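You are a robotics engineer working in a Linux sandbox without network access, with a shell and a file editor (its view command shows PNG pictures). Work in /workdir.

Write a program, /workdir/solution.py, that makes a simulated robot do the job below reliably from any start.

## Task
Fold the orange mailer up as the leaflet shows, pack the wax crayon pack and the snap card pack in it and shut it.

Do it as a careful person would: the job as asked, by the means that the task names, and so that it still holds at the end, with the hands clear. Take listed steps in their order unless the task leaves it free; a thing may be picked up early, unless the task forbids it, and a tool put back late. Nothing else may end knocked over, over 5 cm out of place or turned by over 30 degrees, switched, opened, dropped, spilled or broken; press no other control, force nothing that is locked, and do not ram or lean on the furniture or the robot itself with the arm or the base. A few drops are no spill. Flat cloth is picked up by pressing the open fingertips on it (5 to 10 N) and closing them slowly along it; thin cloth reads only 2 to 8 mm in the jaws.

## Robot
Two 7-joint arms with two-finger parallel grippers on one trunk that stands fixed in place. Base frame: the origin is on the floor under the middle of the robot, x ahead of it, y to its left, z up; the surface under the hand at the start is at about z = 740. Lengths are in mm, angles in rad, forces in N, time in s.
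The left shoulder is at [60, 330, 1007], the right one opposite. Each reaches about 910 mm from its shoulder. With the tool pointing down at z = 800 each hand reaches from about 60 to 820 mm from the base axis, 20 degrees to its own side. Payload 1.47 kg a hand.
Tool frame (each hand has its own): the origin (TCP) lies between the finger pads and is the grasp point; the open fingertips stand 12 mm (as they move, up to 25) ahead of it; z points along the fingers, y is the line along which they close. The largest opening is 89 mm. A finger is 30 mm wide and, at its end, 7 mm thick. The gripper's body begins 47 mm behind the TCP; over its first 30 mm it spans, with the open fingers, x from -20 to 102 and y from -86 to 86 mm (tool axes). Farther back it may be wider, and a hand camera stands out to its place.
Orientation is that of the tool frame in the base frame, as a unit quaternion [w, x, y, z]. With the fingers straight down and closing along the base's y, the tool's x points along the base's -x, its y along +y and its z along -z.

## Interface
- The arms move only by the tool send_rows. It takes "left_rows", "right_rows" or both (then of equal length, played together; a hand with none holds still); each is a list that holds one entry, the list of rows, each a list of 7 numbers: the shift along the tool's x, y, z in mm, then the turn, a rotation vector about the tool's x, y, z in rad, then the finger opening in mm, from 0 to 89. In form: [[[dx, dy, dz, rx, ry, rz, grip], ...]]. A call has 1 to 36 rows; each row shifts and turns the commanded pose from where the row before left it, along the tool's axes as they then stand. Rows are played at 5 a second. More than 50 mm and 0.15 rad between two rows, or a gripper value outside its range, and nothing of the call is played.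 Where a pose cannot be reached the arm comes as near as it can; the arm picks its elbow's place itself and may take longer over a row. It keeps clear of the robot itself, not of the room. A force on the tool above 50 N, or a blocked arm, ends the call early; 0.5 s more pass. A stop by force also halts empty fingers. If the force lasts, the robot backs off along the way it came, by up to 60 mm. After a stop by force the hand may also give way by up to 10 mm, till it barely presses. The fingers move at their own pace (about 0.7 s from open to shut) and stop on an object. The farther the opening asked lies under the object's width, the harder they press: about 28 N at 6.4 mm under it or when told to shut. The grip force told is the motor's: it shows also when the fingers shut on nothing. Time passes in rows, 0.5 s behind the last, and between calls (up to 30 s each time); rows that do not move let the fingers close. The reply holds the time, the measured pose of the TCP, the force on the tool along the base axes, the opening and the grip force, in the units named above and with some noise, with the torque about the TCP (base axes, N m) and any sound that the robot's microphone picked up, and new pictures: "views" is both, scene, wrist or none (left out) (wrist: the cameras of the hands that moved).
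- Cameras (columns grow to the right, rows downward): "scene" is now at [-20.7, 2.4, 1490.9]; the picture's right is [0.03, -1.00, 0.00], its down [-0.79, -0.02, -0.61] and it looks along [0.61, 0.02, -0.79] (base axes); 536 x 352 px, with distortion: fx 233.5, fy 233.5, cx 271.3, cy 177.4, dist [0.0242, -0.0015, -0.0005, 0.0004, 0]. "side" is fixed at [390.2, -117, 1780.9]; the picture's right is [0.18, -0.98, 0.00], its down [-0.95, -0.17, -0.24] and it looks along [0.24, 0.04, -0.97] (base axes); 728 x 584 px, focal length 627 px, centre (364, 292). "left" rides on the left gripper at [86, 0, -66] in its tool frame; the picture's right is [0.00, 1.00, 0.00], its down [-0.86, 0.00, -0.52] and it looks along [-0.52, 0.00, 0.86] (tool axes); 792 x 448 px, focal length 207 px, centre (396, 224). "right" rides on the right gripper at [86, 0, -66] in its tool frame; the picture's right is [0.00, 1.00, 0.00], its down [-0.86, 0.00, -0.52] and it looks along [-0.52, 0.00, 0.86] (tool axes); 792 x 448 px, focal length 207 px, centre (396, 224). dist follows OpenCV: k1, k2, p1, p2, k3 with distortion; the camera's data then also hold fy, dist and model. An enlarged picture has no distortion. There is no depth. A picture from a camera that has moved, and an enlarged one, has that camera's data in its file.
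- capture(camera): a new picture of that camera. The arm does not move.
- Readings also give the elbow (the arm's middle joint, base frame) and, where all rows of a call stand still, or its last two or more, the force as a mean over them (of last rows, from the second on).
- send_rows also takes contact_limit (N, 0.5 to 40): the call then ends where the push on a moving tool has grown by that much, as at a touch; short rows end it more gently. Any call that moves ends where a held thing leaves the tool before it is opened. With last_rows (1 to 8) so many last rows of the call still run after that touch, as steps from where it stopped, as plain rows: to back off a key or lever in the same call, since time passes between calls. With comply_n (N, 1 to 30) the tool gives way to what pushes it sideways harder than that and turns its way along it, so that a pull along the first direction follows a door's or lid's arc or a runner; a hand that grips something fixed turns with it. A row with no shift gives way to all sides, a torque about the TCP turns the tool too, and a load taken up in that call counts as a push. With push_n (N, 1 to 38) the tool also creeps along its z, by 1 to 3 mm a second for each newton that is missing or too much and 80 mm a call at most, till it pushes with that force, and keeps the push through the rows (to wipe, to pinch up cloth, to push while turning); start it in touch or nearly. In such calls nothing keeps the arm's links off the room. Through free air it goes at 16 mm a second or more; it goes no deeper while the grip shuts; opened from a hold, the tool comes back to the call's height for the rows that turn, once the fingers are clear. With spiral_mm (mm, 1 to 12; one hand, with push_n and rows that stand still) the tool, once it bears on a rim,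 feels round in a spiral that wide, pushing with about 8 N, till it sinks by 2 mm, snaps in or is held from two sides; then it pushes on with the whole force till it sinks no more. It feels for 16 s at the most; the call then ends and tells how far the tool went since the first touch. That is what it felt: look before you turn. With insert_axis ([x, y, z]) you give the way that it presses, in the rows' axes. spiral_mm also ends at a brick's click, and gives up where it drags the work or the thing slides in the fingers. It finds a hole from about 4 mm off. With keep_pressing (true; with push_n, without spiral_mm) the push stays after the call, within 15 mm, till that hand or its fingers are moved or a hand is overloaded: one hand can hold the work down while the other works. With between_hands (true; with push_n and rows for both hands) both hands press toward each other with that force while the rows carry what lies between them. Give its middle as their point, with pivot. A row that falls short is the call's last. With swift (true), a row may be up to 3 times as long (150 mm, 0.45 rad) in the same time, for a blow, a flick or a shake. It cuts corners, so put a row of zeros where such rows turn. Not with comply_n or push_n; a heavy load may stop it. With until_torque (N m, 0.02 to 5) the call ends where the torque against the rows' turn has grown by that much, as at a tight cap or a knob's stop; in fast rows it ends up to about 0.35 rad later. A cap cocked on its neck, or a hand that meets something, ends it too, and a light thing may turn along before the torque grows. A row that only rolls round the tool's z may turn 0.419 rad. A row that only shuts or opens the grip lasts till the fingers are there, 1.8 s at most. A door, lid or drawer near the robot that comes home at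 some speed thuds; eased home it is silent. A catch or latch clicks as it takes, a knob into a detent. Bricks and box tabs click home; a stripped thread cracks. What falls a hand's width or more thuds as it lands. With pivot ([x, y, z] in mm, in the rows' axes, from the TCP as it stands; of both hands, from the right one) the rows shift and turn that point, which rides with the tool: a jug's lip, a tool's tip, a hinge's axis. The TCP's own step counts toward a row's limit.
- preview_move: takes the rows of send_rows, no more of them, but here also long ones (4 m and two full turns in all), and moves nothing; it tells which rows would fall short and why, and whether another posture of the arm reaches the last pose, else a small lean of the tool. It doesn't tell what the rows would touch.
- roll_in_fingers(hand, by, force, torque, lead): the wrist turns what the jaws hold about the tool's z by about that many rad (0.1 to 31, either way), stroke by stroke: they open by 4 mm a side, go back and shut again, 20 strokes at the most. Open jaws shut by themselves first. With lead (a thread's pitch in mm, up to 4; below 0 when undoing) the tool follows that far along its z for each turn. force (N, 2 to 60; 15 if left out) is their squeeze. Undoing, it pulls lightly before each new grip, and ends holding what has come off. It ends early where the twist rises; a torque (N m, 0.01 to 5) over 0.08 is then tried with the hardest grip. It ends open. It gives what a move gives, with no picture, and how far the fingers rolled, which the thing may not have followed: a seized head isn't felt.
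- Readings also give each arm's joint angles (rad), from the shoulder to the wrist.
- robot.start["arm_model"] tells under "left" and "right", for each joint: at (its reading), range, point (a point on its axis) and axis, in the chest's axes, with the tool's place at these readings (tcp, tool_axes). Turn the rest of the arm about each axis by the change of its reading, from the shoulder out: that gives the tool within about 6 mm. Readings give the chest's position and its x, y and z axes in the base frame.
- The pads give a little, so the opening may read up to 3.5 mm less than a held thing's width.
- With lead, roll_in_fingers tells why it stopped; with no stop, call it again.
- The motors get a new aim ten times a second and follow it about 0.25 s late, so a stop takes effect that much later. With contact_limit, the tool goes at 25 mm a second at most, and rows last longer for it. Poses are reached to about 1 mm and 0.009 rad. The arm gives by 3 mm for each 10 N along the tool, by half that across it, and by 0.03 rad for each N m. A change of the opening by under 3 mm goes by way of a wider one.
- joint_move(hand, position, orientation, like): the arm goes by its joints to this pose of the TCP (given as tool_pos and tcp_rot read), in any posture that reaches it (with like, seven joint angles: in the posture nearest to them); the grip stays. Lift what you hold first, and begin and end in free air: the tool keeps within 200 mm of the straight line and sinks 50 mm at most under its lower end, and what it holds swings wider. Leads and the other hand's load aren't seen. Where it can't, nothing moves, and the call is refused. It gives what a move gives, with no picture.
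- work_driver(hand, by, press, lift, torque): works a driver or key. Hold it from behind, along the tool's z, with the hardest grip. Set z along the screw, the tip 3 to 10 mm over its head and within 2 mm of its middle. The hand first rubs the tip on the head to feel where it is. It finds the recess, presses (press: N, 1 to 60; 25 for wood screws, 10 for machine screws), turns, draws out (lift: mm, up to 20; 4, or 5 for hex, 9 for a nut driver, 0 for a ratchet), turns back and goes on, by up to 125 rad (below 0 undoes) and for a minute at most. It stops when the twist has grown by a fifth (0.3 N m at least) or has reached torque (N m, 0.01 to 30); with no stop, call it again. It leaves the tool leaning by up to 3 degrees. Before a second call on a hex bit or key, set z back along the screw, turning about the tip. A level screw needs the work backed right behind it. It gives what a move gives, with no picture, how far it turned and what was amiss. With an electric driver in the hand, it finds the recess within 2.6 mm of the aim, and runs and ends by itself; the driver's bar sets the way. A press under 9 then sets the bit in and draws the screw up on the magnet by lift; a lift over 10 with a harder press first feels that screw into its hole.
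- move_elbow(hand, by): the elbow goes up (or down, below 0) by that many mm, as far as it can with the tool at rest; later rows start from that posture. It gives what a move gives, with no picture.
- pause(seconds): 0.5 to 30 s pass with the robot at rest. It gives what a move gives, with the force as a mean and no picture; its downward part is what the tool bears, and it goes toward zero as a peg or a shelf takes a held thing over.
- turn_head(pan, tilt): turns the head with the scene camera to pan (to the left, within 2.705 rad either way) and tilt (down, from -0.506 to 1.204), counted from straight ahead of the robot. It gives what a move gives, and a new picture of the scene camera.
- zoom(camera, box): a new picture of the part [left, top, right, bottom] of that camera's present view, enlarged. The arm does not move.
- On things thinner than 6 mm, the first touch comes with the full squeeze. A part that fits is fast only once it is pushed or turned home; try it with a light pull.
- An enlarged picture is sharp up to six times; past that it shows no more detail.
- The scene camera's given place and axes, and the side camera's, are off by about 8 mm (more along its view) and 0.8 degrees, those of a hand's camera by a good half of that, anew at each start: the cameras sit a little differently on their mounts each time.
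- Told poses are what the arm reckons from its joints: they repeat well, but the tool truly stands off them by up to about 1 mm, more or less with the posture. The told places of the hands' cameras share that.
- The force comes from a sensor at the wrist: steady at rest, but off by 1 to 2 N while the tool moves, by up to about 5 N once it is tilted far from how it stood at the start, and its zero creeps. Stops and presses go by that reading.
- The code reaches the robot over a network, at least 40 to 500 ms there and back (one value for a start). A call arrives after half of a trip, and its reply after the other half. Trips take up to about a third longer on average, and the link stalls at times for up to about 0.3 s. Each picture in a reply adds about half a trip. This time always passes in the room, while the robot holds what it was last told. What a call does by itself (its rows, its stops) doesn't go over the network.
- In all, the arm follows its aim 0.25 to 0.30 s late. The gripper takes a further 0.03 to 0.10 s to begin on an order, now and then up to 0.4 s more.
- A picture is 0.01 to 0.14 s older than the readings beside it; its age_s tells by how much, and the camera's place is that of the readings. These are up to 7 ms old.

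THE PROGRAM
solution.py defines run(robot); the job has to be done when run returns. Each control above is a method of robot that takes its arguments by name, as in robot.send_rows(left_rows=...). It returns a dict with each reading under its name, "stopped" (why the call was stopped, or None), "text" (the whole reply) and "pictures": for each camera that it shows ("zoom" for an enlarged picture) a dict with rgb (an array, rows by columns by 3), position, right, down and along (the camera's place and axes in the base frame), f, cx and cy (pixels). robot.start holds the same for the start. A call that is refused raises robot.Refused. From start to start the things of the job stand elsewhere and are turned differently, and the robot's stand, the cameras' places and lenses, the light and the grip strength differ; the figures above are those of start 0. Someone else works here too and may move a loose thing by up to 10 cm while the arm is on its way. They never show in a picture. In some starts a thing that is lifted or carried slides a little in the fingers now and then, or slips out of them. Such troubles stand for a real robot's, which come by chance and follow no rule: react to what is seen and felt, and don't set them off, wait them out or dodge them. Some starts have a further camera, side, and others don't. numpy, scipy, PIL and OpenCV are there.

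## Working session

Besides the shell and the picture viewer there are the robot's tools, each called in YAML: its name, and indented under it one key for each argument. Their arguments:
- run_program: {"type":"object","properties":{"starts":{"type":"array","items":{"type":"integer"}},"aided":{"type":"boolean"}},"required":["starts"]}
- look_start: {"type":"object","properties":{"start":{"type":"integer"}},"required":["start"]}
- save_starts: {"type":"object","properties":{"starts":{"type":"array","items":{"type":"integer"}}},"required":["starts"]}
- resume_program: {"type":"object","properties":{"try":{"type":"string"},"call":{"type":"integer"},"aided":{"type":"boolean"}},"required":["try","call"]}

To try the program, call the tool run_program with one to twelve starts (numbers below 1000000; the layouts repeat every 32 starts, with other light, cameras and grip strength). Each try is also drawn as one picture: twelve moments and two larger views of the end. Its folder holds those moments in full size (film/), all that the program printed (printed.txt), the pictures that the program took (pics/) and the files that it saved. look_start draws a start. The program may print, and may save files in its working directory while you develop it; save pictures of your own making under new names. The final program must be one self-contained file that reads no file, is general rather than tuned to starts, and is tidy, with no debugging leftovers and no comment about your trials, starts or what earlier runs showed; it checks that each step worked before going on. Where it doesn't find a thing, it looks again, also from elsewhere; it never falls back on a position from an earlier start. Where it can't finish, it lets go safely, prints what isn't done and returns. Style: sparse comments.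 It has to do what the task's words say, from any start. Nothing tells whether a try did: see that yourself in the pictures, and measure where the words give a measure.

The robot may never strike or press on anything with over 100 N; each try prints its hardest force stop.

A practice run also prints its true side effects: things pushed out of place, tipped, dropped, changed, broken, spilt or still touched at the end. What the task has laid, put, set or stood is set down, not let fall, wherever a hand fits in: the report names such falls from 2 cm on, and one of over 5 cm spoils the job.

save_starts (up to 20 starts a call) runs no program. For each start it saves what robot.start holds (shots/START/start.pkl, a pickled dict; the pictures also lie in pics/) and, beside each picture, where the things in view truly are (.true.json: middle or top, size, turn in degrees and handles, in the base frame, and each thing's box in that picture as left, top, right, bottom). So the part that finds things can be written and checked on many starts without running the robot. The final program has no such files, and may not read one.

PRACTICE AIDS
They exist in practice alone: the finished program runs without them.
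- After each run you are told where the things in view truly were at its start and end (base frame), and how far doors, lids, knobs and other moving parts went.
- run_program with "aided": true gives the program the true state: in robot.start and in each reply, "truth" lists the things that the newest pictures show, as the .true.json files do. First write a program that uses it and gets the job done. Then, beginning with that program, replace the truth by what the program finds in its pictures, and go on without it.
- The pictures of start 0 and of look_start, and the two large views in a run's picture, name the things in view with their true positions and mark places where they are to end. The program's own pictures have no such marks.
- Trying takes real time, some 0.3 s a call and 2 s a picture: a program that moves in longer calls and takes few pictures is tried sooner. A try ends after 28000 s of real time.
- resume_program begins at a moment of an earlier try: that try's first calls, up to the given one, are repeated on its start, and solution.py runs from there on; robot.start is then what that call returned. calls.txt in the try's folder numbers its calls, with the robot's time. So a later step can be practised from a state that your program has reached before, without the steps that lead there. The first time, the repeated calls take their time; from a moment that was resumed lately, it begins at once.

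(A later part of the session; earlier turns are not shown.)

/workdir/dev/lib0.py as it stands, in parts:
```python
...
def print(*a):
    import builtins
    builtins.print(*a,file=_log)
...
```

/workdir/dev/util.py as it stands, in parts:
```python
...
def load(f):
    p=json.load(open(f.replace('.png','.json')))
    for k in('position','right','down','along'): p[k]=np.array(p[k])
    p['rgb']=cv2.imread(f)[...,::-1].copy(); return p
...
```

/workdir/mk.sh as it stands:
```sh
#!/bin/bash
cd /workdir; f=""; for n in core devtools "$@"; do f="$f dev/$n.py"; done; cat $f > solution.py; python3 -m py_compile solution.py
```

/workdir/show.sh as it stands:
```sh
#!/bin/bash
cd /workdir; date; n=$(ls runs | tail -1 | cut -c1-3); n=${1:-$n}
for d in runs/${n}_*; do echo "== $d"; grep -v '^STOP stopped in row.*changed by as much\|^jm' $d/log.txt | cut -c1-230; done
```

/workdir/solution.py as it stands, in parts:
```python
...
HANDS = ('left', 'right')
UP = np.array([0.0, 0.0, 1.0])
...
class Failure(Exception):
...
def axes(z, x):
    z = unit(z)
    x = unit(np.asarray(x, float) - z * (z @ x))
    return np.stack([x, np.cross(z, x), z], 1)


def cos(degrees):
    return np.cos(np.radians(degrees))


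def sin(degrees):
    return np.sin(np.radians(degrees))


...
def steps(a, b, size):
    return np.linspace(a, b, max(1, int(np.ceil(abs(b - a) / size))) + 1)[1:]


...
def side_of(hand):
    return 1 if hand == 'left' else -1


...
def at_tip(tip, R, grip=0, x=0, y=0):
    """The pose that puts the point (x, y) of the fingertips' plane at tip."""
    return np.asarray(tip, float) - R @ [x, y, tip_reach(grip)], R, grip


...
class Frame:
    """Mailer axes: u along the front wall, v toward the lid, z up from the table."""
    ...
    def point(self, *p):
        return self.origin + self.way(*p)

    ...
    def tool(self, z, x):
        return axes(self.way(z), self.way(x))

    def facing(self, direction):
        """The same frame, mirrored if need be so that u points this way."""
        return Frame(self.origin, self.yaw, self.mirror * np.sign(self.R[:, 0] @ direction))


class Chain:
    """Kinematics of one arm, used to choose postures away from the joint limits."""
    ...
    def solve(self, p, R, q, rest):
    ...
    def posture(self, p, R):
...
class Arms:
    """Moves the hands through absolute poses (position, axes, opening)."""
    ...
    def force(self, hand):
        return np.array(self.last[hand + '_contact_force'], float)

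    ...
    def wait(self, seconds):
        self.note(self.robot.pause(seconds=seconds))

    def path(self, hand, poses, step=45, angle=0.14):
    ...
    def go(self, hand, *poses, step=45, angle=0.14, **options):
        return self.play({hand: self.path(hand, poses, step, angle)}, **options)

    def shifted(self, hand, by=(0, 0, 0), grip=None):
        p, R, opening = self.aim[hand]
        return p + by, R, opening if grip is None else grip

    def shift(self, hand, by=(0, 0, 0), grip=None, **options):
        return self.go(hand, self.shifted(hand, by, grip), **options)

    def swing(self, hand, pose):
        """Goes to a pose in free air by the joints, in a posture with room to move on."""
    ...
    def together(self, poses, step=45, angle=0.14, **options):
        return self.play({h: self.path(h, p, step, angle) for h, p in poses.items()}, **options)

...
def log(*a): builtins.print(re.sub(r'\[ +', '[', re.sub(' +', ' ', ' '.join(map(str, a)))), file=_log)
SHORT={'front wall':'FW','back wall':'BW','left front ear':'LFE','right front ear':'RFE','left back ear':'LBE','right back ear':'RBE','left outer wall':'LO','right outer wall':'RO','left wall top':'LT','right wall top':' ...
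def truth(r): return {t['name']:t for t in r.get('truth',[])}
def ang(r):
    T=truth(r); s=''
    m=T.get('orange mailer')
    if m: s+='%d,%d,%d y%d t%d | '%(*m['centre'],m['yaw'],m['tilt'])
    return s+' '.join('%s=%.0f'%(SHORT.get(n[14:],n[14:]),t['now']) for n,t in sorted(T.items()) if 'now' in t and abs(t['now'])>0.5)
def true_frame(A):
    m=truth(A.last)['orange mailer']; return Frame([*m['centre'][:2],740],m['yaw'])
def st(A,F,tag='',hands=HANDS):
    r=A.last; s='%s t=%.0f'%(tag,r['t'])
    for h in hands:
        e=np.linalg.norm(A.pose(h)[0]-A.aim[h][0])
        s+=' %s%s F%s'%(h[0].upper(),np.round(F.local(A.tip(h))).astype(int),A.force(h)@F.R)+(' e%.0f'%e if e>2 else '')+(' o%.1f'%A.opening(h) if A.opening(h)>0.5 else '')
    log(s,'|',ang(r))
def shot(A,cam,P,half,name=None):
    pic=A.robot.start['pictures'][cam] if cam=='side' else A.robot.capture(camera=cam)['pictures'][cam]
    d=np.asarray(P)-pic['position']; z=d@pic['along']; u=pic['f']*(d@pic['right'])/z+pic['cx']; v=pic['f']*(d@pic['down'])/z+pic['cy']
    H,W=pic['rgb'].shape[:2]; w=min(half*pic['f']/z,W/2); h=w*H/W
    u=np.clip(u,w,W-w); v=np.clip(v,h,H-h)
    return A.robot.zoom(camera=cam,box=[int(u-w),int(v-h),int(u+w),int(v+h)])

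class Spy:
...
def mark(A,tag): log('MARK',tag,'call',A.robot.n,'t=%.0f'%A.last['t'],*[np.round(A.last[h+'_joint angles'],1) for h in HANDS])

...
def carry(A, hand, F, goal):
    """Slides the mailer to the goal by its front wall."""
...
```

```bash
cd /workdir && cat dev/devtools.py dev/cage.py dev/walls.py
```

```text
# ---- dev tools
import time, re, builtins
np.set_printoptions(precision=1, suppress=True, linewidth=200)
_log = open('log.txt', 'w', buffering=1)
def log(*a): builtins.print(re.sub(r'\[ +', '[', re.sub(' +', ' ', ' '.join(map(str, a)))), file=_log)
SHORT={'front wall':'FW','back wall':'BW','left front ear':'LFE','right front ear':'RFE','left back ear':'LBE','right back ear':'RBE','left outer wall':'LO','right outer wall':'RO','left wall top':'LT','right wall top':'RT','left inner wall':'LI','right inner wall':'RI','left lid wing':'LW','right lid wing':'RW','tuck flap':'TF'}
def truth(r): return {t['name']:t for t in r.get('truth',[])}
def ang(r):
    T=truth(r); s=''
    m=T.get('orange mailer')
    if m: s+='%d,%d,%d y%d t%d | '%(*m['centre'],m['yaw'],m['tilt'])
    return s+' '.join('%s=%.0f'%(SHORT.get(n[14:],n[14:]),t['now']) for n,t in sorted(T.items()) if 'now' in t and abs(t['now'])>0.5)
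def true_frame(A):
    m=truth(A.last)['orange mailer']; return Frame([*m['centre'][:2],740],m['yaw'])
def st(A,F,tag='',hands=HANDS):
    r=A.last; s='%s t=%.0f'%(tag,r['t'])
    for h in hands:
        e=np.linalg.norm(A.pose(h)[0]-A.aim[h][0])
        s+=' %s%s F%s'%(h[0].upper(),np.round(F.local(A.tip(h))).astype(int),A.force(h)@F.R)+(' e%.0f'%e if e>2 else '')+(' o%.1f'%A.opening(h) if A.opening(h)>0.5 else '')
    log(s,'|',ang(r))
def shot(A,cam,P,half,name=None):
    pic=A.robot.start['pictures'][cam] if cam=='side' else A.robot.capture(camera=cam)['pictures'][cam]
    d=np.asarray(P)-pic['position']; z=d@pic['along']; u=pic['f']*(d@pic['right'])/z+pic['cx']; v=pic['f']*(d@pic['down'])/z+pic['cy']
    H,W=pic['rgb'].shape[:2]; w=min(half*pic['f']/z,W/2); h=w*H/W
    u=np.clip(u,w,W-w); v=np.clip(v,h,H-h)
    return A.robot.zoom(camera=cam,box=[int(u-w),int(v-h),int(u+w),int(v+h)])

class Spy:
    def __init__(self, robot): self.r=robot; self.start=robot.start; self.n=0; self.Refused=robot.Refused
    def __getattr__(self, name):
        def call(**k):
            self.n+=1; r=getattr(self.r,name)(**k)
            m=re.search(r'[^\n]*out of reach[^\n]*',r.get('text',''))
            if m: log('REACH',self.n,m.group(0)[:260],*[np.round(r[h+'_joint angles'],1) for h in HANDS])
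            if r.get('stopped') and 'contact_limit' not in k: log('STOP',self.n,r['stopped'][:160])
            m=re.search(r'[^\n;]*(sound|click|thud)[^\n;]*',r.get('text',''))
            if m: log('SOUND',self.n,m.group(0)[:160])
            return r
        return call
def mark(A,tag): log('MARK',tag,'call',A.robot.n,'t=%.0f'%A.last['t'],*[np.round(A.last[h+'_joint angles'],1) for h in HANDS])

# Fingertip places in pairs of opposite inner corners of the blank's outline, each with its way out.
CAGES = [[((s * 149.5, -74.5), (s, -1)), (far, (-s, 1))]
         for s in (1, -1) for far in ((-s * 149.5, 74.5), (-s * 85, 245.5))]
PIVOT = (0, 40, 0)


def frames_between(a, b):
    start, end, twist = a.point(PIVOT), b.point(PIVOT), wrap(b.yaw - a.yaw)
    count = max(np.linalg.norm(end - start) / 14, abs(twist) / 3.5, 1)
    return [frame_at(start + (end - start) * k, a.yaw + twist * k) for k in steps(0, 1, 1 / count)]


def frame_at(pivot, yaw):
    return Frame(pivot - Frame((0, 0, 0), yaw).way(PIVOT), yaw)


def route(F, goal, edge):
    """The blank turns while it lies well on the table, and only then goes over the edge."""
    stops = [F, goal]
    if abs(wrap(goal.yaw - F.yaw)) > 8:
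        pivot = np.array([min(F.point(PIVOT)[0], edge + 160), goal.point(PIVOT)[1], F.origin[2]])
        stops[1:1] = frame_at(pivot, F.yaw), frame_at(pivot, goal.yaw)
    return [F] + [f for a, b in zip(stops, stops[1:]) for f in frames_between(a, b)]


def reachable_part(A, frames, corners, edge):
    off = {h: False for h in HANDS}
    for i, F in enumerate(frames):
        tips = {h: F.point(*corners[h][0], 0) for h in HANDS}
        for h in HANDS:
            reach = np.linalg.norm((tips[h] - A.chains[h].points[0])[:2])
            if not 230 < reach < 695 or (off[h] and tips[h][0] > edge - 20):
                return i
            off[h] |= tips[h][0] < edge - 25
        if tips['left'][1] - tips['right'][1] < 125:
            return i
    return len(frames)


def cage_stroke(A, F, goal, edge):
    frames = route(F, goal, edge)
    options = [dict(zip(HANDS, pair[::k])) for pair in CAGES for k in (1, -1)]
    corners = max(options, key=lambda c: reachable_part(A, frames, c, edge))
    log('stroke', reachable_part(A, frames, corners, edge), len(frames), corners)
    frames = frames[:reachable_part(A, frames, corners, edge)]
    middle, tools = frames[len(frames) // 2], {}
    for h in HANDS:
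        away = middle.point(*corners[h][0], 0) - A.chains[h].points[0]
        tools[h] = [0, np.sign(away @ middle.way(0, 1, 0)), 0]

    def pose(h, G, z, out=0):
        spot, way = corners[h]
        return at_tip(G.point(*np.add(spot, out * np.array(way)), z), G.tool(-UP, tools[h]))
    for h in HANDS:
        A.swing(h, pose(h, F, 120, 8))
    A.together({h: landing(pose(h, F, 0, 8), 1.8) for h in HANDS})
    st(A, F, 'down')
    height = {h: max(F.local(A.tip(h))[2], -0.5) - 0.7 for h in HANDS}
    A.together({h: [pose(h, F, height[h], out) for out in (8, 5, 2, 0)] for h in HANDS})
    A.together({h: [pose(h, G, height[h]) for G in frames] for h in HANDS})
    st(A, frames[-1], 'moved %s %.0f' % (frames[-1].origin[:2], frames[-1].yaw))
    A.together({h: [A.shifted(h, 120 * UP)] for h in HANDS})

def wall_tool(F, s, e):
    """Tool axes that point at the front (s = -1) or back (1) wall from outside, e degrees downward."""
    return F.tool([0, -s * cos(e), -sin(e)], [1, 0, 0])


def on_wall(F, s, u, a, r, out):
    """The point r up a wall that is folded by a degrees, and out from its middle plane."""
    return F.point(u, s * (57 + r * cos(a) + out * sin(a)), 1.3 + r * sin(a) - out * cos(a))


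def under_edge(F, s, u, a, length):
    R = wall_tool(F, s, 45)
    return at_tip(on_wall(F, s, u, a, length, 1.3) + 20 * R[:, 2] - 13 * F.way(0, -s * sin(45), cos(45)), R)


def on_face(F, s, u, a, e, r=40):
    return at_tip(on_wall(F, s, u, a, r, 1.3 + 6 * abs(cos(a - e))), wall_tool(F, s, e))


def get_under(F, s, pose):
    out = F.way(0, s * 32, 0)
    return [(pose[0] + out + 90 * UP, *pose[1:]), (pose[0] + out, *pose[1:]), pose]


def crease_wall(A, F, hand, s, u, e, depth):
    """Presses a wall far over and keeps it there, so that it springs back to about upright."""
    aim = depth + 4
    for _ in range(5):
        A.go(hand, on_face(F, s, u, aim, e))
        A.wait(1.5)
        _, v, z = F.local(A.tip(hand))
        reached = np.degrees(np.arctan2(z - 1.3, s * v - 57)) + 1.9 + 8.6 * abs(cos(150 - e))
        st(A, F, 'aim %.0f reached %.0f' % (aim, reached), [hand])
        aim = min(aim + np.clip(depth - reached, -6, 8), 178)
    A.go(hand, *[on_face(F, s, u, a, np.interp(a, (90, 135), (min(e, 45), e))) for a in steps(160, 72, 11)],
         at_tip(F.point(u, s * 125, 40), wall_tool(F, s, min(e, 45)))); st(A, F, 'let go')


def fold_front(A, F, front, back, lane):
    R = wall_tool(F, 1, 45)
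    A.swing(back, at_tip(F.point(-40, 100, 110), R))
    approach = get_under(F, -1, under_edge(F, -1, lane, -3, 62))
    A.swing(front, raised(approach[0], 40)); mark(A, 'swung')
    A.press(back, at_tip(F.point(-40, 22, 6.7), R), 22); st(A, F, 'hold')
    A.go(front, *approach, *[under_edge(F, -1, lane, a, 62) for a in steps(-3, 62, 8)])
    A.go(front, under_edge(F, -1, lane, 48, 62), under_edge(F, -1, lane, 35, 62),
         *[at_tip(F.point(u, -132, 13), wall_tool(F, -1, 45)) for u in (lane, -32)])
    A.go(front, *[under_edge(F, -1, -32, a, 62) for a in steps(26, 60, 9)],
         *[on_face(F, -1, -32, a, np.interp(a, (90, 135), (45, 55))) for a in steps(60, 135, 9)])
    crease_wall(A, F, front, -1, -32, 55, 150.5)
    A.together({front: [A.shifted(front, F.way(0, -40, 120))], back: [A.shifted(back, 10 * UP), A.shifted(back, F.way(0, 110, 110))]})
    st(A, F, 'front done'); mark(A, 'front')


def fold_back(A, F, front, back, lane):
    R = F.tool(-UP, [0, -1, 0])
    length = 166 + 0.35 * (lane + 97)
    A.go(back, get_under(F, 1, under_edge(F, 1, lane, -2, length))[0])
    A.swing(front, at_tip(F.point(-20, -25, 130), R))
    A.press(front, at_tip(F.point(-20, -25, 2.5), R), 24); st(A, F, 'hold')
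    A.go(back, *get_under(F, 1, under_edge(F, 1, lane, -2, length)))
    A.go(back, *[under_edge(F, 1, lane, a, length) for a in steps(-2, 60, 7)])
    A.go(back, *[on_face(F, 1, lane, a, 45, length - 22) for a in steps(60, 95, 9)])
    low = wall_tool(F, 1, 30)
    A.go(back, *[on_face(F, 1, lane, a, 45, length - 22) for a in steps(95, 45, 12)], at_tip(F.point(lane, 215, 70), low))
    A.go(back, at_tip(F.point(lane, 185, 32), low), at_tip(F.point(-20, 165, 28), low))
    A.go(back, on_face(F, 1, -20, 70, 30), step=15)
    A.go(back, *[on_face(F, 1, -20, a, np.interp(a, (70, 135), (30, 36))) for a in steps(70, 135, 9)])
    crease_wall(A, F, back, 1, -20, 36, 157)
    A.go(back, at_tip(F.point(-20, 215, 35), low), at_tip(F.point(-20, 270, 90), low))
    A.go(front, A.shifted(front, 10 * UP), A.shifted(front, 170 * UP)); st(A, F, 'done')


def fold_walls(A, F, front, back, brink):
    fold_front(A, F, front, back, brink - 25)
    fold_back(A, F, front, back, brink - 25)
```

```bash
cd /workdir && cat dev/sides.py dev/e13.py dev/e12.py dev/util.py; ls runs/030_start0 runs/030_start0/film
```

```text
def carry(A, hand, F, goal):
    """Slides the mailer to the goal by its front wall."""
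    R = F.tool(-UP, [1, 0, 0])
    hold = at_tip(F.point(-30, -57, 38), R)
    A.go(hand, (hold[0] + 80 * UP, R, 34), (hold[0], R, 34), hold); st(A, F, 'pinch', [hand])
    place, tool = F.local(hold[0]), F.R.T @ R
    frames = [Frame(G.origin, G.yaw, F.mirror) for G in frames_between(F, goal)][1::2] + [Frame(goal.origin, goal.yaw, F.mirror)]
    A.go(hand, *[(G.point(place), G.R @ tool, 0) for G in frames]); st(A, frames[-1], 'carried', [hand])
    A.go(hand, A.shifted(hand, grip=34), A.shifted(hand, 110 * UP, 34))


def side_tool(F, e):
    """Tool axes that point at the side wall at +u from outside, e degrees downward."""
    return F.tool([-cos(e), 0, -sin(e)], [0, 1, 0])


def hold_floor(A, F, hand):
    R = F.tool([sin(15), 0, -cos(15)], [-1, 0, 0])
    spot = at_tip(F.point(-35, 0, 6.4), R)
    A.shift(hand, grip=0)
    A.swing(hand, raised(spot, 130))
    A.press(hand, spot, 22); st(A, F, 'hold')


def on_ear(F, t, a, z=22):
    """The finger against the front (t = -1) or back (1) ear when that is folded by a degrees."""
    if a <= 90:
        d = np.interp(a, (0, 90), (36, 48))
        u, v = 90.3 + d * cos(a) + 1.3 * sin(a), 57 - d * sin(a) + 1.3 * cos(a) + 15 + 16 * min(0, sin(a))
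    else:
        d = np.interp(a, (90, 150), (18, 36))
        u, v = 90.3 + d * cos(a) + 1.3 * sin(a), 57 - d * sin(a) + 1.3 * cos(a) - 15
    return at_tip(F.point(u + 3.4, t * v, z), side_tool(F, 35))


def fold_ears(A, F, hand):
    R = side_tool(F, 35)
    A.shift(hand, grip=0)
    A.swing(hand, at_tip(F.point(200, -120, 120), R))
    for t in (-1, 1):
        A.go(hand, at_tip(F.point(185, t * 112, 24), R), at_tip(F.point(128, t * 112, 22), R)); st(A, F, 'behind', [hand])
        A.go(hand, *[on_ear(F, t, a) for a in steps(-15, 90, 12)]); st(A, F, 'e90', [hand])
        A.go(hand, *[on_ear(F, t, a) for a in steps(90, 162, 12)]); st(A, F, 'e160', [hand])
        A.wait(3)
        A.go(hand, *[on_ear(F, t, a) for a in steps(162, 90, 24)], at_tip(F.point(170, t * 24, 24), R)); st(A, F, 'off', [hand])


def under_side(F, v, a):
    R = side_tool(F, 45)
    rim = F.point(93 + 133 * cos(a) + 1.3 * sin(a), v, 1.3 + 133 * sin(a) - 1.3 * cos(a))
    return at_tip(rim + 20 * R[:, 2] - 13 * F.way(-sin(45), 0, cos(45)), R)


def inner_finger(F, u, v, z, e, grip):
    """The pose that puts the inner finger's tip, on its gripping side, at this point."""
    R = side_tool(F, e)
    return at_tip(F.point(u, v, z) - grip / 2 * F.way(-sin(e), 0, cos(e)), R, grip)


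def nudge_back_wall(A, F, hand):
    """Sweeps the lid forward from behind, which brings the back wall upright."""
    R = side_tool(F, 35)
    A.go(hand, *[at_tip(F.point(p), R) for p in ((175, 120, 130), (175, 235, 135), (55, 235, 135), (55, 190, 135))])
    A.go(hand, at_tip(F.point(55, 115, 150), R), step=15); st(A, F, 'nudged', [hand])
    A.go(hand, at_tip(F.point(55, 215, 135), R), step=15); st(A, F, 'left', [hand])
    A.go(hand, *[at_tip(F.point(p), R) for p in ((55, 235, 135), (175, 235, 135), (230, 60, 110))])


def roll_side(A, F, hand, brink):
    lane = brink - 24
    start = under_side(F, lane, -3)
    out = F.way(32, 0, 0)
    A.go(hand, (start[0] + out + 70 * UP, *start[1:]), (start[0] + out, *start[1:]), start,
         *[under_side(F, lane, a) for a in steps(-3, 58, 7)],
         *[inner_finger(F, 93 + 115 * cos(a) + 6 * sin(a), np.interp(a, (58, 88), (lane, -15)), 1.3 + 115 * sin(a) - 6 * cos(a), 45, 0) for a in steps(58, 88, 6)],
         inner_finger(F, 108, -15, 112, 45, 0), inner_finger(F, 112, -15, 108, 45, 25), inner_finger(F, 108, -15, 106, 45, 48)); st(A, F, 'open', [hand])
    poses = []
    for b in steps(0, 90, 10):
        hinge = np.array([93 - 7 * sin(b), 64.3 + 7 * cos(b)])
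        u, z = hinge + np.interp(b, (0, 90), (36, 26)) * np.array([-sin(b), cos(b)]) + np.interp(b, (0, 60), (6, 1.5)) * np.array([cos(b), sin(b)])
        poses.append(inner_finger(F, u, -15, z, np.interp(b, (0, 90), (45, 62)), 48))
    A.go(hand, *poses); st(A, F, 'b90', [hand])

    def astride(e, grip, z, u=96):
        return at_tip(F.point(u, -15, z) + grip / 2 * F.way(-sin(e), 0, cos(e)), side_tool(F, e), grip)
    A.go(hand, astride(66, 48, 39, 99), astride(72, 48, 36, 98), astride(78, 42, 32), astride(84, 42, 27), astride(90, 36, 24), astride(90, 30, 22)); st(A, F, 'g30', [hand])
    A.go(hand, astride(90, 30, 24, 93), astride(90, 25, 26, 93), astride(90, 21, 28, 93), astride(90, 17, 30, 93), astride(90, 13, 32, 94), astride(90, 9, 33, 94), astride(90, 0, 32, 89.5)); st(A, F, 'g0', [hand])
    for depth in (12, 4, 4, 4):
        A.shift(hand, -depth * UP, step=4); st(A, F, 'down', [hand])
        if 'click' in A.last['text'] or A.force(hand)[2] > 32:
            break
    A.go(hand, astride(90, 0, 25, 89.5), astride(90, 30, 25, 104.5), astride(90, 30, 90, 104.5), astride(90, 0, 90, 88)); st(A, F, 'open', [hand])
    A.go(hand, *landing(astride(90, 0, 65.5, 88), 8.5)[2:]); st(A, F, 'top', [hand])
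    A.go(hand, A.shifted(hand, 12 * UP), A.shifted(hand, F.way(30, 0, 90))); st(A, F, 'off', [hand])


def withdraw(A, F, hand):
    A.go(hand, A.shifted(hand, 12 * UP), A.shifted(hand, F.way(-20, 0, 130)), A.shifted(hand, F.way(-150, 0, 150)))

def pack(A, hand, name, F, width, level, across):
    t = truth(A.robot.capture(camera='scene'))[name]
    way = np.array([cos(t['yaw']), sin(t['yaw']), 0])
    c = np.array([*t['centre'][:2], 745.])
    way *= np.sign(way @ (c - A.chains[hand].points[0]))
    R = axes(-UP, way)
    A.shift(hand, grip=width + 24)
    A.swing(hand, at_tip(c + 110 * UP, R, width))
    grasp = at_tip(c, R, width)
    A.go(hand, (grasp[0] + 25 * UP, R, width + 24), (grasp[0], R, width + 24), (grasp[0], R, width - 7)); st(A, F, 'grasp', [hand])
    Q = F.tool(-UP, across)
    goal = at_tip(F.point(0, 4, level + 5), Q, width)[0]
    A.go(hand, (grasp[0] + 90 * UP, R, width - 7), (np.r_[goal[:2], grasp[0][2] + 90], Q, width - 7), (goal + 12 * UP, Q, width - 7)); st(A, F, 'above', [hand]); log(A.force(hand))
    A.go(hand, (goal - 3 * UP, Q, width - 7), contact_limit=3); st(A, F, 'down', [hand])
    A.go(hand, A.shifted(hand, grip=width + 8), A.shifted(hand, 130 * UP, width + 8), A.shifted(hand, [0, side_of(hand) * 220, 150], width + 8)); st(A, F, 'put', [hand])
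    log(truth(A.note(A.robot.capture(camera='scene'))).get(name))

def run(robot):
    A = Arms(Spy(robot)); t0 = time.time(); edge = 348
    for h in HANDS: A.aim[h] = (*A.aim[h][:2], 0)
    F = true_frame(A).facing([0, 1, 0])
    A.shift('left', [0, 150, 40])
    withdraw(A, F, 'right')
    h = 'right'
    F = true_frame(A).facing([0, side_of(h), 0])
    A.swing(h, at_tip(F.point(240, -20, 130), side_tool(F, 45)))
    hold_floor(A, F, other(h))
    mark(A, 'hold')
    roll_side(A, F, h, edge - F.origin[0])
    A.shift(h, F.way(130, 0, 30))
    withdraw(A, F, other(h))
    mark(A, 'rolled')
    carry(A, 'right', true_frame(A).facing([0,-1,0]), Frame([480, 0, 740], -90))
    A.shift('right', [0, -200, 30])
    mark(A, 'carried')
    F = true_frame(A)
    pack(A, 'right', 'snap card pack', F, 56, 2.5, [0, -1, 0] if False else [0, 1, 0])
    pack(A, 'left', 'wax crayon pack', F, 52, 21.5, [1, 0, 0])
    mark(A, 'packed')
    shot(A, 'scene', F.point(0, 0, 50), 250)
    log(time.time() - t0)

def run(robot):
    A = Arms(Spy(robot)); t0 = time.time(); F = true_frame(A); edge = 348
    s = 1 if abs(F.yaw) < 90 else -1
    back = HANDS[s < 0]; front = other(back)
    G = Frame([edge + 74, -40 * s, 740], -90 + 90 * s)
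    for i in range(3):
        cage_stroke(A, F, G, edge); F = true_frame(A)
        if abs(wrap(F.yaw - G.yaw)) < 4 and abs(F.origin[0] - G.origin[0]) < 6: break
    else: return
    mark(A, 'caged')
    F = F.facing([1, 0, 0])
    fold_walls(A, F, front, back, edge - F.origin[0])
    mark(A, 'walls')
    log(time.time() - t0)
import json,glob,numpy as np,cv2,sys,os
def load(f):
    p=json.load(open(f.replace('.png','.json')))
    for k in('position','right','down','along'): p[k]=np.array(p[k])
    p['rgb']=cv2.imread(f)[...,::-1].copy(); return p
def proj(p,P):
    d=P-np.asarray(p['position']); z=d@np.asarray(p['along']); x=d@np.asarray(p['right'])/z; y=d@np.asarray(p['down'])/z
    if 'dist' in p:
        k1,k2,p1,p2,k3=p['dist']; r2=x*x+y*y; g=1+k1*r2+k2*r2*r2+k3*r2**3
        x,y=x*g+2*p1*x*y+p2*(r2+2*x*x), y*g+p1*(r2+2*y*y)+2*p2*x*y
    return np.stack([p['f']*x+p['cx'],p.get('fy',p['f'])*y+p['cy']],-1)
def plane(p,o,eu,ev,ur,vr,s):
    us=np.arange(ur[0],ur[1],1/s); vs=np.arange(vr[1],vr[0],-1/s)
    P=np.asarray(o,float)+us[None,:,None]*np.asarray(eu,float)+vs[:,None,None]*np.asarray(ev,float)
    uv=proj(p,P).astype(np.float32)
    return cv2.remap(p['rgb'],uv[...,0],uv[...,1],cv2.INTER_LINEAR)
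def grid(im,ur,vr,s,step=10,lab=20):
    im=im.copy(); ov=im.copy()
    for u in range(int(np.ceil(ur[0]/step))*step,int(ur[1]),step):
        x=int(round((u-ur[0])*s)); cv2.line(ov,(x,0),(x,im.shape[0]),(0,0,255) if u%50==0 else (255,255,255),1)
    for v in range(int(np.ceil(vr[0]/step))*step,int(vr[1]),step):
        y=int(round((vr[1]-v)*s)); cv2.line(ov,(0,y),(im.shape[1],y),(0,0,255) if v%50==0 else (255,255,255),1)
    im=cv2.addWeighted(im,0.7,ov,0.3,0)
    for u in range(int(np.ceil(ur[0]/lab))*lab,int(ur[1]),lab): cv2.putText(im,str(u),(int((u-ur[0])*s)-10,12),0,0.4,(255,255,0),1)
    for v in range(int(np.ceil(vr[0]/lab))*lab,int(vr[1]),lab): cv2.putText(im,str(v),(2,int((vr[1]-v)*s)+4),0,0.4,(255,255,0),1)
    return im
def sheet(files,out,cols=3,w=640):
    ims=[]
    for f in files:
        i=cv2.imread(f); i=cv2.resize(i,(w,int(i.shape[0]*w/i.shape[1])),interpolation=cv2.INTER_AREA); cv2.putText(i,os.path.basename(f)[:-4],(4,16),0,0.55,(0,255,255),1); ims.append(i)
    H=max(i.shape[0] for i in ims); ims=[np.pad(i,((0,H-i.shape[0]),(0,0),(0,0))) for i in ims]
    while len(ims)%cols: ims.append(np.zeros_like(ims[0]))
    cv2.imwrite(out,np.vstack([np.hstack(ims[k:k+cols]) for k in range(0,len(ims),cols)]))
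runs/030_start0:
calls.txt
film
film.png
log.txt
pics
printed.txt
solution.py

runs/030_start0/film:
00_233s.png
01_245s.png
02_258s.png
03_274s.png
04_293s.png
05_309s.png
06_327s.png
07_355s.png
08_359s.png
09_360s.png
10_376s.png
11_377s.png
```

```bash
cd /workdir && ./show.sh 030 | tail -25; tail -32 runs/030_start0/calls.txt | cut -c1-260; ls start0/pics; cat shots/0/pics/*scene*.true.json | head -c 2500
```

```text
g30 t=299 R[81 -15 22] F[-1.4 0. 0.8] o30.0 | 366,0,741 y-91 t0 | BW=88 FW=89 LBE=90 LFE=90 LI=86 LO=90 LT=93 RBE=90 RFE=90 RI=57 RO=90 RT=99
g0 t=301 R[90 -15 30] F[-1.4 0.3 -5.9] o9.1 | 366,-1,742 y-91 t0 | BW=88 FW=89 LBE=90 LFE=90 LI=86 LO=90 LT=93 RBE=90 RFE=90 RI=110 RO=90 RT=70
down t=303 R[90 -15 28] F[6.8 -8.3 20.5] e9 o9.1 | 366,-1,741 y-90 t0 | BW=88 FW=89 LBE=90 LFE=90 LI=86 LO=90 LT=93 RBE=90 RFE=90 RI=109 RO=90 RT=72
SOUND 14 heard: click, click
down t=304 R[90 -15 27] F[8.2 -10.7 26.8] e11 o9.6 | 366,-1,741 y-90 t0 | BW=88 FW=89 LBE=90 LFE=90 LI=86 LO=90 LT=93 RBE=90 RFE=90 RI=101 RO=90 RT=80
open t=306 R[89 -15 90] F[0.1 0.1 -0.4] | 366,-1,741 y-90 t0 | BW=88 FW=89 LBE=90 LFE=90 LI=86 LO=90 LT=93 RBE=90 RFE=90 RI=99 RO=90 RT=80
top t=309 R[86 -15 66] F[2.5 -7.3 19.2] e9 | 367,-1,741 y-90 t0 | BW=88 FW=89 LBE=90 LFE=90 LI=86 LO=90 LT=93 RBE=90 RFE=90 RI=90 RO=90 RT=90
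off t=310 R[118 -15 147] F[0.2 -0.3 -0.2] | 367,-1,741 y-90 t0 | BW=88 FW=89 LBE=90 LFE=90 LI=86 LO=90 LT=93 lid=-44 RI=90 RW=1 RO=90 RT=90
MARK rolled call 19 t=315 [0.5 -0.5 -0.2 2.7 0.2 0.8 1.7] [0.3 -0.6 -0. 2.6 -0. 1.1 0.3]
pinch t=321 R[-30 -57 38] F[0.7 -0.3 0.8] o2.9 | 367,-1,742 y-90 t0 | BW=88 FW=89 LBE=90 LFE=90 LI=86 LO=90 LT=93 RBE=90 RFE=90 RI=90 RO=90 RT=90
carried t=322 R[-29 -57 38] F[1.3 -1.2 3.4] o2.9 | 480,-2,742 y-90 t0 | BW=88 FW=90 LBE=90 LFE=90 LI=86 LO=90 LT=93 lid=-45 RBE=90 RFE=90 RI=90 RO=90 RT=90
MARK carried call 23 t=327 [0.5 -0.5 -0.2 2.7 0.2 0.8 1.7] [0. -0.2 0.4 2.3 0.1 1. 1.9]
grasp t=335 R[401 219 14] F[-0. -0.5 12.2] e10 o51.6 | 481,-2,741 y-90 t0 | BW=88 FW=90 LBE=90 LFE=90 LI=86 LO=90 LT=93 lid=-45 RW=1 RT=90
STOP 28 stopped in row 3 (right hand): the held thing left the tool; the commanded pose is now the measured one
above t=336 R[401 206 28] F[0.2 -5.8 -7.2] o49.9 | 481,-2,741 y-90 t0 | BW=88 FW=90 LBE=90 LFE=90 LI=86 LO=90 LT=93 lid=-45 RW=1 RT=90
[-5.8 -0.2 -7.2]
down t=355 R[0 12 11] F[-0.4 0. -0.6] e11 o49.2 | 371,181,741 y-86 t0 | BW=88 FW=90 LI=86 LO=90 LT=93 lid=-45 RBE=90 RI=90 RW=1 RO=90 RT=90
put t=359 R[220 9 164] F[-0.2 -0.3 -0.8] e9 o64.3 | 371,184,741 y-85 t0 | BW=88 FW=90 LBE=90 LFE=90 LI=86 LO=90 LT=93 lid=-47 RI=90 RO=90 RT=90
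{'name': 'snap card pack', 'centre': [696.0, -399.0, 749.0], 'size': [82.0, 56.0, 19.0], 'yaw': 176.0, 'tilt': 0, 'foot_top_z': [740.0, 759.0]}
grasp t=368 L[-296 139 19] F[0.4 -1.6 19.7] e16 o48.0 | 407,199,790 y-85 t60 | BW=88 LBE=90 LFE=90 LI=87 LO=90 LT=93 lid=-34 RBE=90 RW=1 RT=90 TF=6
above t=372 L[0 4 38] F[0.1 0.2 0.5] o45.1 | 396,199,786 y-84 t54 | BW=88 FW=90 LI=87 LT=93 lid=-40 RBE=90 RFE=90 RI=90 RW=1 RO=90 RT=90 TF=1
[0.2 -0.1 0.5]
down t=373 L[0 4 23] F[0.4 0.1 -0.1] o45.1 | 396,199,786 y-84 t54 | BW=88 FW=90 LBE=90 LI=87 lid=-40 RBE=90 RFE=90 RI=90 RW=1 RO=90 RT=90 TF=1
put t=376 L[-220 4 175] F[0.4 -0. 0. ] o60.0 | 396,199,786 y-84 t54 | BW=88 FW=90 LBE=90 LFE=90 LI=87 LO=90 LT=93 lid=-40 RFE=90 RI=90 RO=90 RT=90
{'name': 'wax crayon pack', 'centre': [614.0, 306.0, 749.0], 'size': [95.0, 52.0, 18.0], 'yaw': 163.0, 'tilt': 0, 'foot_top_z': [740.0, 758.0]}
122 288.0 s send_rows
123 293.5 s send_rows
124 296.2 s send_rows
125 298.8 s send_rows
126 301.1 s send_rows
127 302.6 s send_rows
128 303.7 s send_rows
129 306.3 s send_rows
130 309.0 s send_rows
131 310.5 s send_rows
132 312.8 s send_rows
133 315.1 s send_rows
134 320.6 s send_rows
135 322.5 s send_rows
136 324.7 s send_rows
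137 326.8 s send_rows
138 327.1 s capture
139 328.8 s send_rows
140 332.2 s joint_move
141 335.1 s send_rows
142 336.4 s send_rows
143 355.3 s send_rows
144 359.0 s send_rows
145 359.4 s capture
146 359.9 s capture
147 361.8 s send_rows
148 365.1 s joint_move
149 368.0 s send_rows
150 371.7 s send_rows
151 373.2 s send_rows
152 376.1 s send_rows
153 376.4 s capture
000_left.json
000_left.png
000_right.json
000_right.png
000_scene.json
000_scene.png
000_side.json
000_side.png
{"time_s": 0.0, "things": [{"name": "orange mailer", "centre": [547.0, 40.0, 741.0], "size": [186.0, 113.0, 3.0], "yaw": -108.0, "tilt": 0, "foot_top_z": [740.0, 743.0], "box": [240, 168, 293, 202]}, {"name": "wax crayon pack", "centre": [614.0, 295.0, 749.0], "size": [95.0, 52.0, 18.0], "yaw": 163.0, "tilt": 0, "foot_top_z": [740.0, 758.0], "box": [196, 159, 218, 181]}, {"name": "orange mailer inside", "top": [551.0, 39.0, 743.0], "size": [142.0, 86.0], "yaw": -108.0}, {"name": "snap card pack", "centre": [696.0, -403.0, 749.0], "size": [82.0, 56.0, 19.0], "yaw": 177.0, "tilt": 0, "foot_top_z": [740.0, 759.0], "box": [361, 149, 379, 166]}, {"name": "orange mailer right inner wall", "centre": [486.0, -144.0, 741.0], "handles": [[478.0, -166.0, 741.0]], "moves": "turns", "axis": [-0.95, 0.32, 0.0], "pivot": [496.0, -115.0, 741.0], "now": 0.0, "shut_open": [90.0, 0.0], "box": [302, 185, 325, 211]}, {"name": "orange mailer right wall top", "centre": [497.0, -112.0, 741.0], "moves": "turns", "axis": [-0.95, 0.32, 0.0], "pivot": [498.0, -108.0, 741.0], "now": 0.0, "shut_open": [90.0, 0.0], "box": [301, 185, 310, 207]}, {"name": "orange mailer right outer wall", "centre": [508.0, -79.0, 741.0], "moves": "turns", "axis": [-0.95, 0.32, 0.0], "pivot": [518.0, -48.0, 741.0], "now": -0.0, "shut_open": [90.0, 0.0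], "box": [285, 180, 308, 207]}, {"name": "orange mailer right front ear", "centre": [429.0, -42.0, 741.0], "handles": [[426.0, -61.0, 741.0]], "moves": "turns", "axis": [-0.95, 0.32, 0.0], "pivot": [434.0, -17.0, 741.0], "now": -0.0, "shut_open": [90.0, 0.0], "box": [278, 202, 296, 217]}, {"name": "orange mailer right back ear", "centre": [593.0, -96.0, 741.0], "handles": [[583.0, -114.0, 741.0]], "moves": "turns", "axis": [-0.95, 0.32, 0.0], "pivot": [603.0, -73.0, 741.0], "now": 0.0, "shut_open": [90.0, 0.0], "box": [293, 169, 307, 182]}, {"name": "orange mailer left front ear", "centre": [501.0, 176.0, 741.0], "handles": [[511.0, 194.0, 741.0]], "moves": "turns", "axis": [0.95, -0.32, 0.0], "pivot": [491.0, 153.0, 741.0], "now": -0.0, "shut_open": [90.0, 0.0], "box": [224, 186, 240, 201]}, {"name": "orange mailer front wall", "centre": [464.0, 68.0, 741.0], "moves": "turns", "axis": [0.32, 0.95, 0.0], "pivot": [493.0, 58.0, 741.0], "now": 0.0, "shut_open": [90.0, 0.0], "box": [234, 189, 284, 216]}, {"name": "orange mailer left outer wall", "centre": [586.0, 159.0, 741.0], "moves": "turns", "axis": [0.95, -0.32, 0.0], "pivot": [576.0, 129.0, 741.0], "now": 
```

View /workdir/runs/030_start0/film.png

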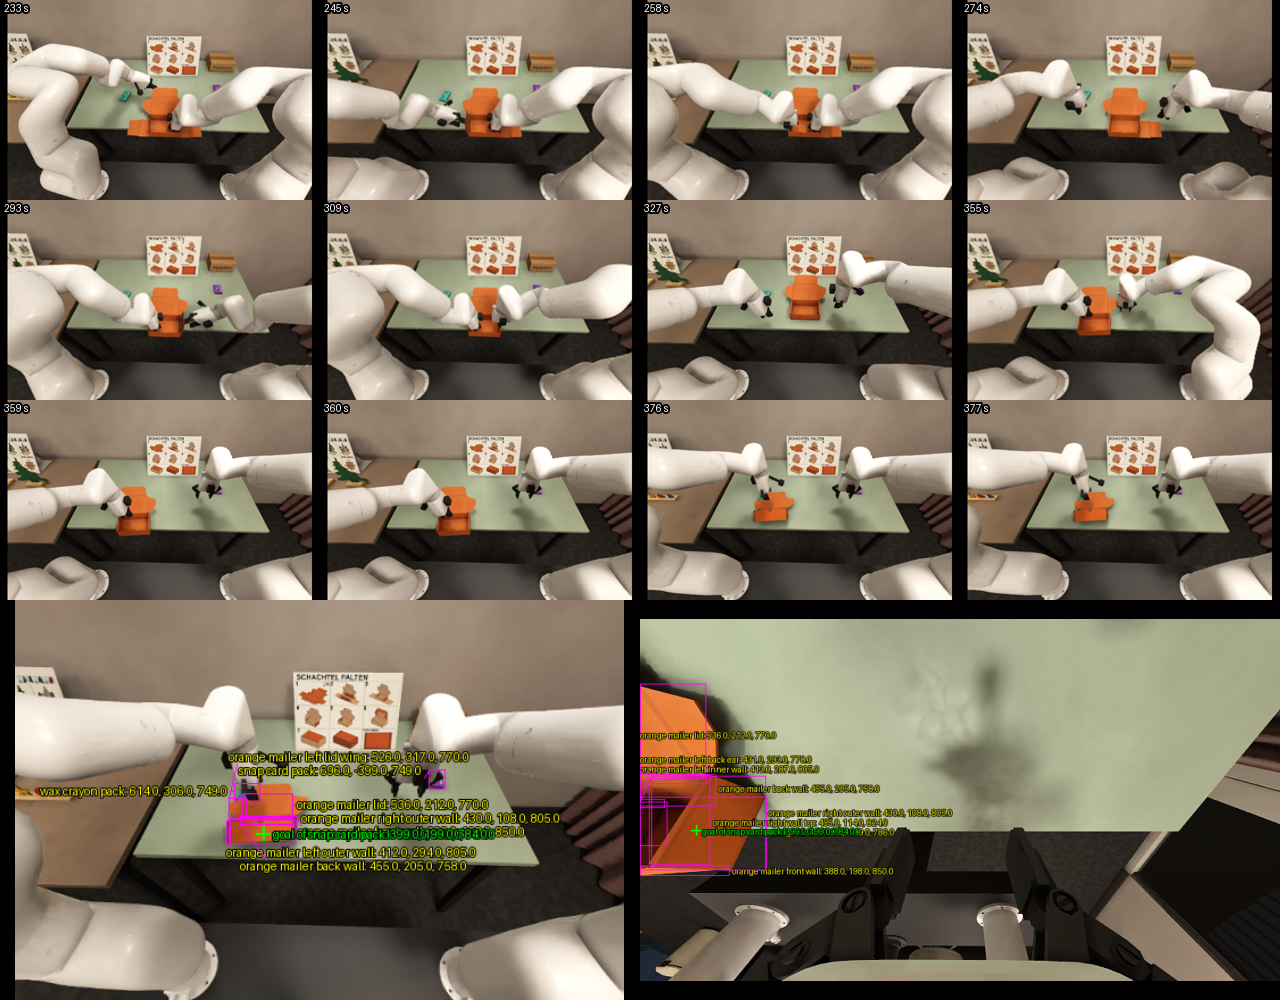

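```bash
cd /workdir && cat > dev/lid.py <<'EOF'

def lid_axes(F, tilt):
    """The ways along the lid from its hinge and out of its inner face, when it has come tilt degrees past upright."""
    return F.way(0, -sin(tilt), cos(tilt)), F.way(0, -cos(tilt), -sin(tilt))


def on_wing(F, tilt, fold, grip, back=0, lean=15):
    """The pose of a hand that pinches the wing at +u."""
    along, inward = lid_axes(F, tilt)
    outward = F.way(cos(fold), 0, 0) + inward * sin(fold)
    R = axes(-along * cos(lean) - outward * sin(lean), -outward)
    tip = F.point(82, 57, 63.3) + 72 * along + 30 * outward
    return at_tip(tip - back * R[:, 2], R, 0)[0], R, grip


def tuck_wings(A, F, tilt):
    sides = {h: F.facing([0, side_of(h), 0]) for h in HANDS}
    for h in HANDS:
        A.shift(h, grip=36)
        A.swing(h, on_wing(sides[h], tilt, 0, 36, 90))
    A.together({h: [on_wing(sides[h], tilt, 0, 36)] for h in HANDS}, step=30); st(A, F, 'astride')
    A.together({h: [on_wing(sides[h], tilt, 0, 0)] for h in HANDS}); st(A, F, 'pinch')
    for a, b in ((0, 45), (45, 96)):
        A.together({h: [on_wing(sides[h], tilt * (1 - w / 96), w, 0) for w in steps(a, b, 6)] for h in HANDS}); st(A, F, 'w%d' % b)
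    for a, b in ((0, 15), (15, 28), (28, 40)):
        A.together({h: [on_wing(sides[h], t, np.interp(t, (20, 40), (96, 92)), 0) for t in steps(a, b, 4)] for h in HANDS}); st(A, F, 't%d' % b)
    A.together({h: [A.shifted(h, grip=14)] for h in HANDS}); st(A, F, 'open')
    A.together({h: [on_wing(sides[h], 40, 92, 14, 60)] for h in HANDS}, step=20); st(A, F, 'out')
    A.together({h: [A.shifted(h, [0, 150 * side_of(h), 40])] for h in HANDS}); st(A, F, 'away')
EOF
cat > dev/e14.py <<'EOF'

def pack(A, hand, name, F, width, level, across):
    t = truth(A.robot.capture(camera='scene'))[name]
    way = np.array([cos(t['yaw']), sin(t['yaw']), 0])
    c = np.array([*t['centre'][:2], 744.])
    way *= np.sign(way @ (c - A.chains[hand].points[0]))
    R = axes(-UP, way)
    A.shift(hand, grip=width + 24)
    A.swing(hand, at_tip(c + 110 * UP, R, width))
    grasp = at_tip(c, R, width)
    A.go(hand, (grasp[0] + 25 * UP, R, width + 24), (grasp[0] + 8 * UP, R, width + 24), (grasp[0], R, width + 24)); st(A, F, 'at', [hand])
    A.shift(hand, grip=width - 8); st(A, F, 'grasp', [hand])
    Q = F.tool(-UP, across)
    goal = at_tip(F.point(0, 4, level + 4), Q, width)[0]
    if not A.go(hand, (grasp[0] + 10 * UP, R, width - 8), (grasp[0] + 100 * UP, R, width - 8)): raise Failure('lift')
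    A.wait(1); log('weight', A.force(hand))
    if not A.go(hand, (np.r_[goal[:2], grasp[0][2] + 100], Q, width - 8)): raise Failure('carry')
    A.go(hand, (goal + 30 * UP, Q, width - 8), (goal + 10 * UP, Q, width - 8), step=30); st(A, F, 'above', [hand])
    A.go(hand, (goal - 3 * UP, Q, width - 8), contact_limit=3); st(A, F, 'down', [hand])
    A.shift(hand, grip=width + 6)
    A.go(hand, A.shifted(hand, 130 * UP), A.shifted(hand, [0, side_of(hand) * 220, 150])); st(A, F, 'put', [hand])
    log(truth(A.robot.capture(camera='scene')).get(name))

def run(robot):
    A = Arms(Spy(robot)); t0 = time.time(); edge = 348
    for h in HANDS: A.aim[h] = (*A.aim[h][:2], 0)
    A.shift('left', [0, 150, 40])
    carry(A, 'right', true_frame(A).facing([0,-1,0]), Frame([530, 0, 740], -90)) if False else None
    F = true_frame(A)
    pack(A, 'right', 'snap card pack', F, 56, 2.5, [0, 1, 0])
    pack(A, 'left', 'wax crayon pack', F, 52, 21.5, [1, 0, 0])
    mark(A, 'packed')
    shot(A, 'scene', F.point(0, 0, 50), 250)
    F = true_frame(A)
    tuck_wings(A, F, -45)
    mark(A, 'wings')
    A.wait(3); st(A, F, 'rest')
    shot(A, 'scene', F.point(0, 0, 50), 250)
    log(time.time() - t0)
EOF
./mk.sh cage walls sides lid e14
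cat > tmp/kin.py <<'EOF'
import sys,pickle; sys.path.insert(0,'/workdir')
import os; os.chdir('/workdir/tmp')
from solution import *
S=pickle.load(open('/workdir/shots/0/start.pkl','rb'))
for x0 in (480,540,600):
  for h in HANDS[1:]:
    C=Chain(S,h); F=Frame([x0,0,740],-90).facing([0,side_of(h),0])
    seq=[on_wing(F,-45,0,0,90),on_wing(F,-45,0,0)]+[on_wing(F,-45*(1-w/96),w,0) for w in (24,48,72,96)]+[on_wing(F,t,94,0) for t in (20,40)]+[on_wing(F,40,92,0,60)]
    q=C.posture(*seq[0][:2])
    for p in seq:
        q,e=C.solve(p[0],p[1],q,q); print(x0,h,np.round(q,1),'%.4f'%e)
EOF
python3 tmp/kin.py
```

```text
480 right [-0.   1.1  0.6  0.6 -0.   2.1 -1. ] 0.3142
480 right [ 0.   1.2  0.6  0.6 -0.   2.  -1. ] 0.0976
480 right [-0.1  0.8  0.5  1.3  0.   1.5 -0.7] 0.0000
480 right [-0.1  0.4  0.5  1.7  0.   1.1 -0.3] 0.0000
480 right [ 0.   0.2  0.5  2.  -0.1  0.8  0.2] 0.0000
480 right [ 0.1  0.1  0.5  2.2 -0.3  0.7  0.9] 0.0000
480 right [ 0.1 -0.   0.5  2.5 -1.1  0.4  1.7] 0.0000
480 right [ 0.2  0.   0.6  2.6 -1.9  0.7  2.6] 0.0000
480 right [ 0.3 -0.2  0.6  2.7 -1.7  0.6  2.4] 0.0000
540 right [-0.   1.1  0.5  0.7  0.   2.  -1. ] 0.4966
540 right [-0.   1.2  0.5  0.7 -0.   2.  -1. ] 0.2821
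540 right [ 0.1  1.2  0.5  0.5 -0.   1.9 -0.7] 0.0001
540 right [-0.   0.6  0.4  1.4 -0.   1.3 -0.3] 0.0000
540 right [ 0.1  0.4  0.3  1.8 -0.1  0.9  0.2] 0.0000
540 right [ 0.3  0.2  0.3  2.  -0.3  0.7  0.8] 0.0000
540 right [ 0.3  0.1  0.2  2.3 -1.1  0.4  1.6] 0.0000
540 right [ 0.4  0.2  0.2  2.4 -2.   0.6  2.5] 0.0000
540 right [ 0.4 -0.1  0.3  2.6 -1.8  0.6  2.4] 0.0000
600 right [-0.   1.2  0.5  0.6  0.   2.  -1. ] 0.6881
600 right [ 0.   1.2  0.5  0.6 -0.   2.  -1.1] 0.4771
600 right [ 0.1  1.1  0.4  0.6 -0.   1.8 -0.7] 0.2023
600 right [ 0.1  0.9  0.4  1.  -0.   1.5 -0.3] 0.0000
600 right [ 0.2  0.5  0.3  1.5 -0.1  1.   0.1] 0.0000
600 right [ 0.3  0.4  0.1  1.8 -0.3  0.8  0.8] 0.0000
600 right [ 0.5  0.3 -0.1  2.1 -1.   0.3  1.4] 0.0000
600 right [ 0.5  0.3  0.   2.2 -2.   0.5  2.5] 0.0000
600 right [ 0.6  0.1  0.   2.4 -1.9  0.5  2.4] 0.0000
```

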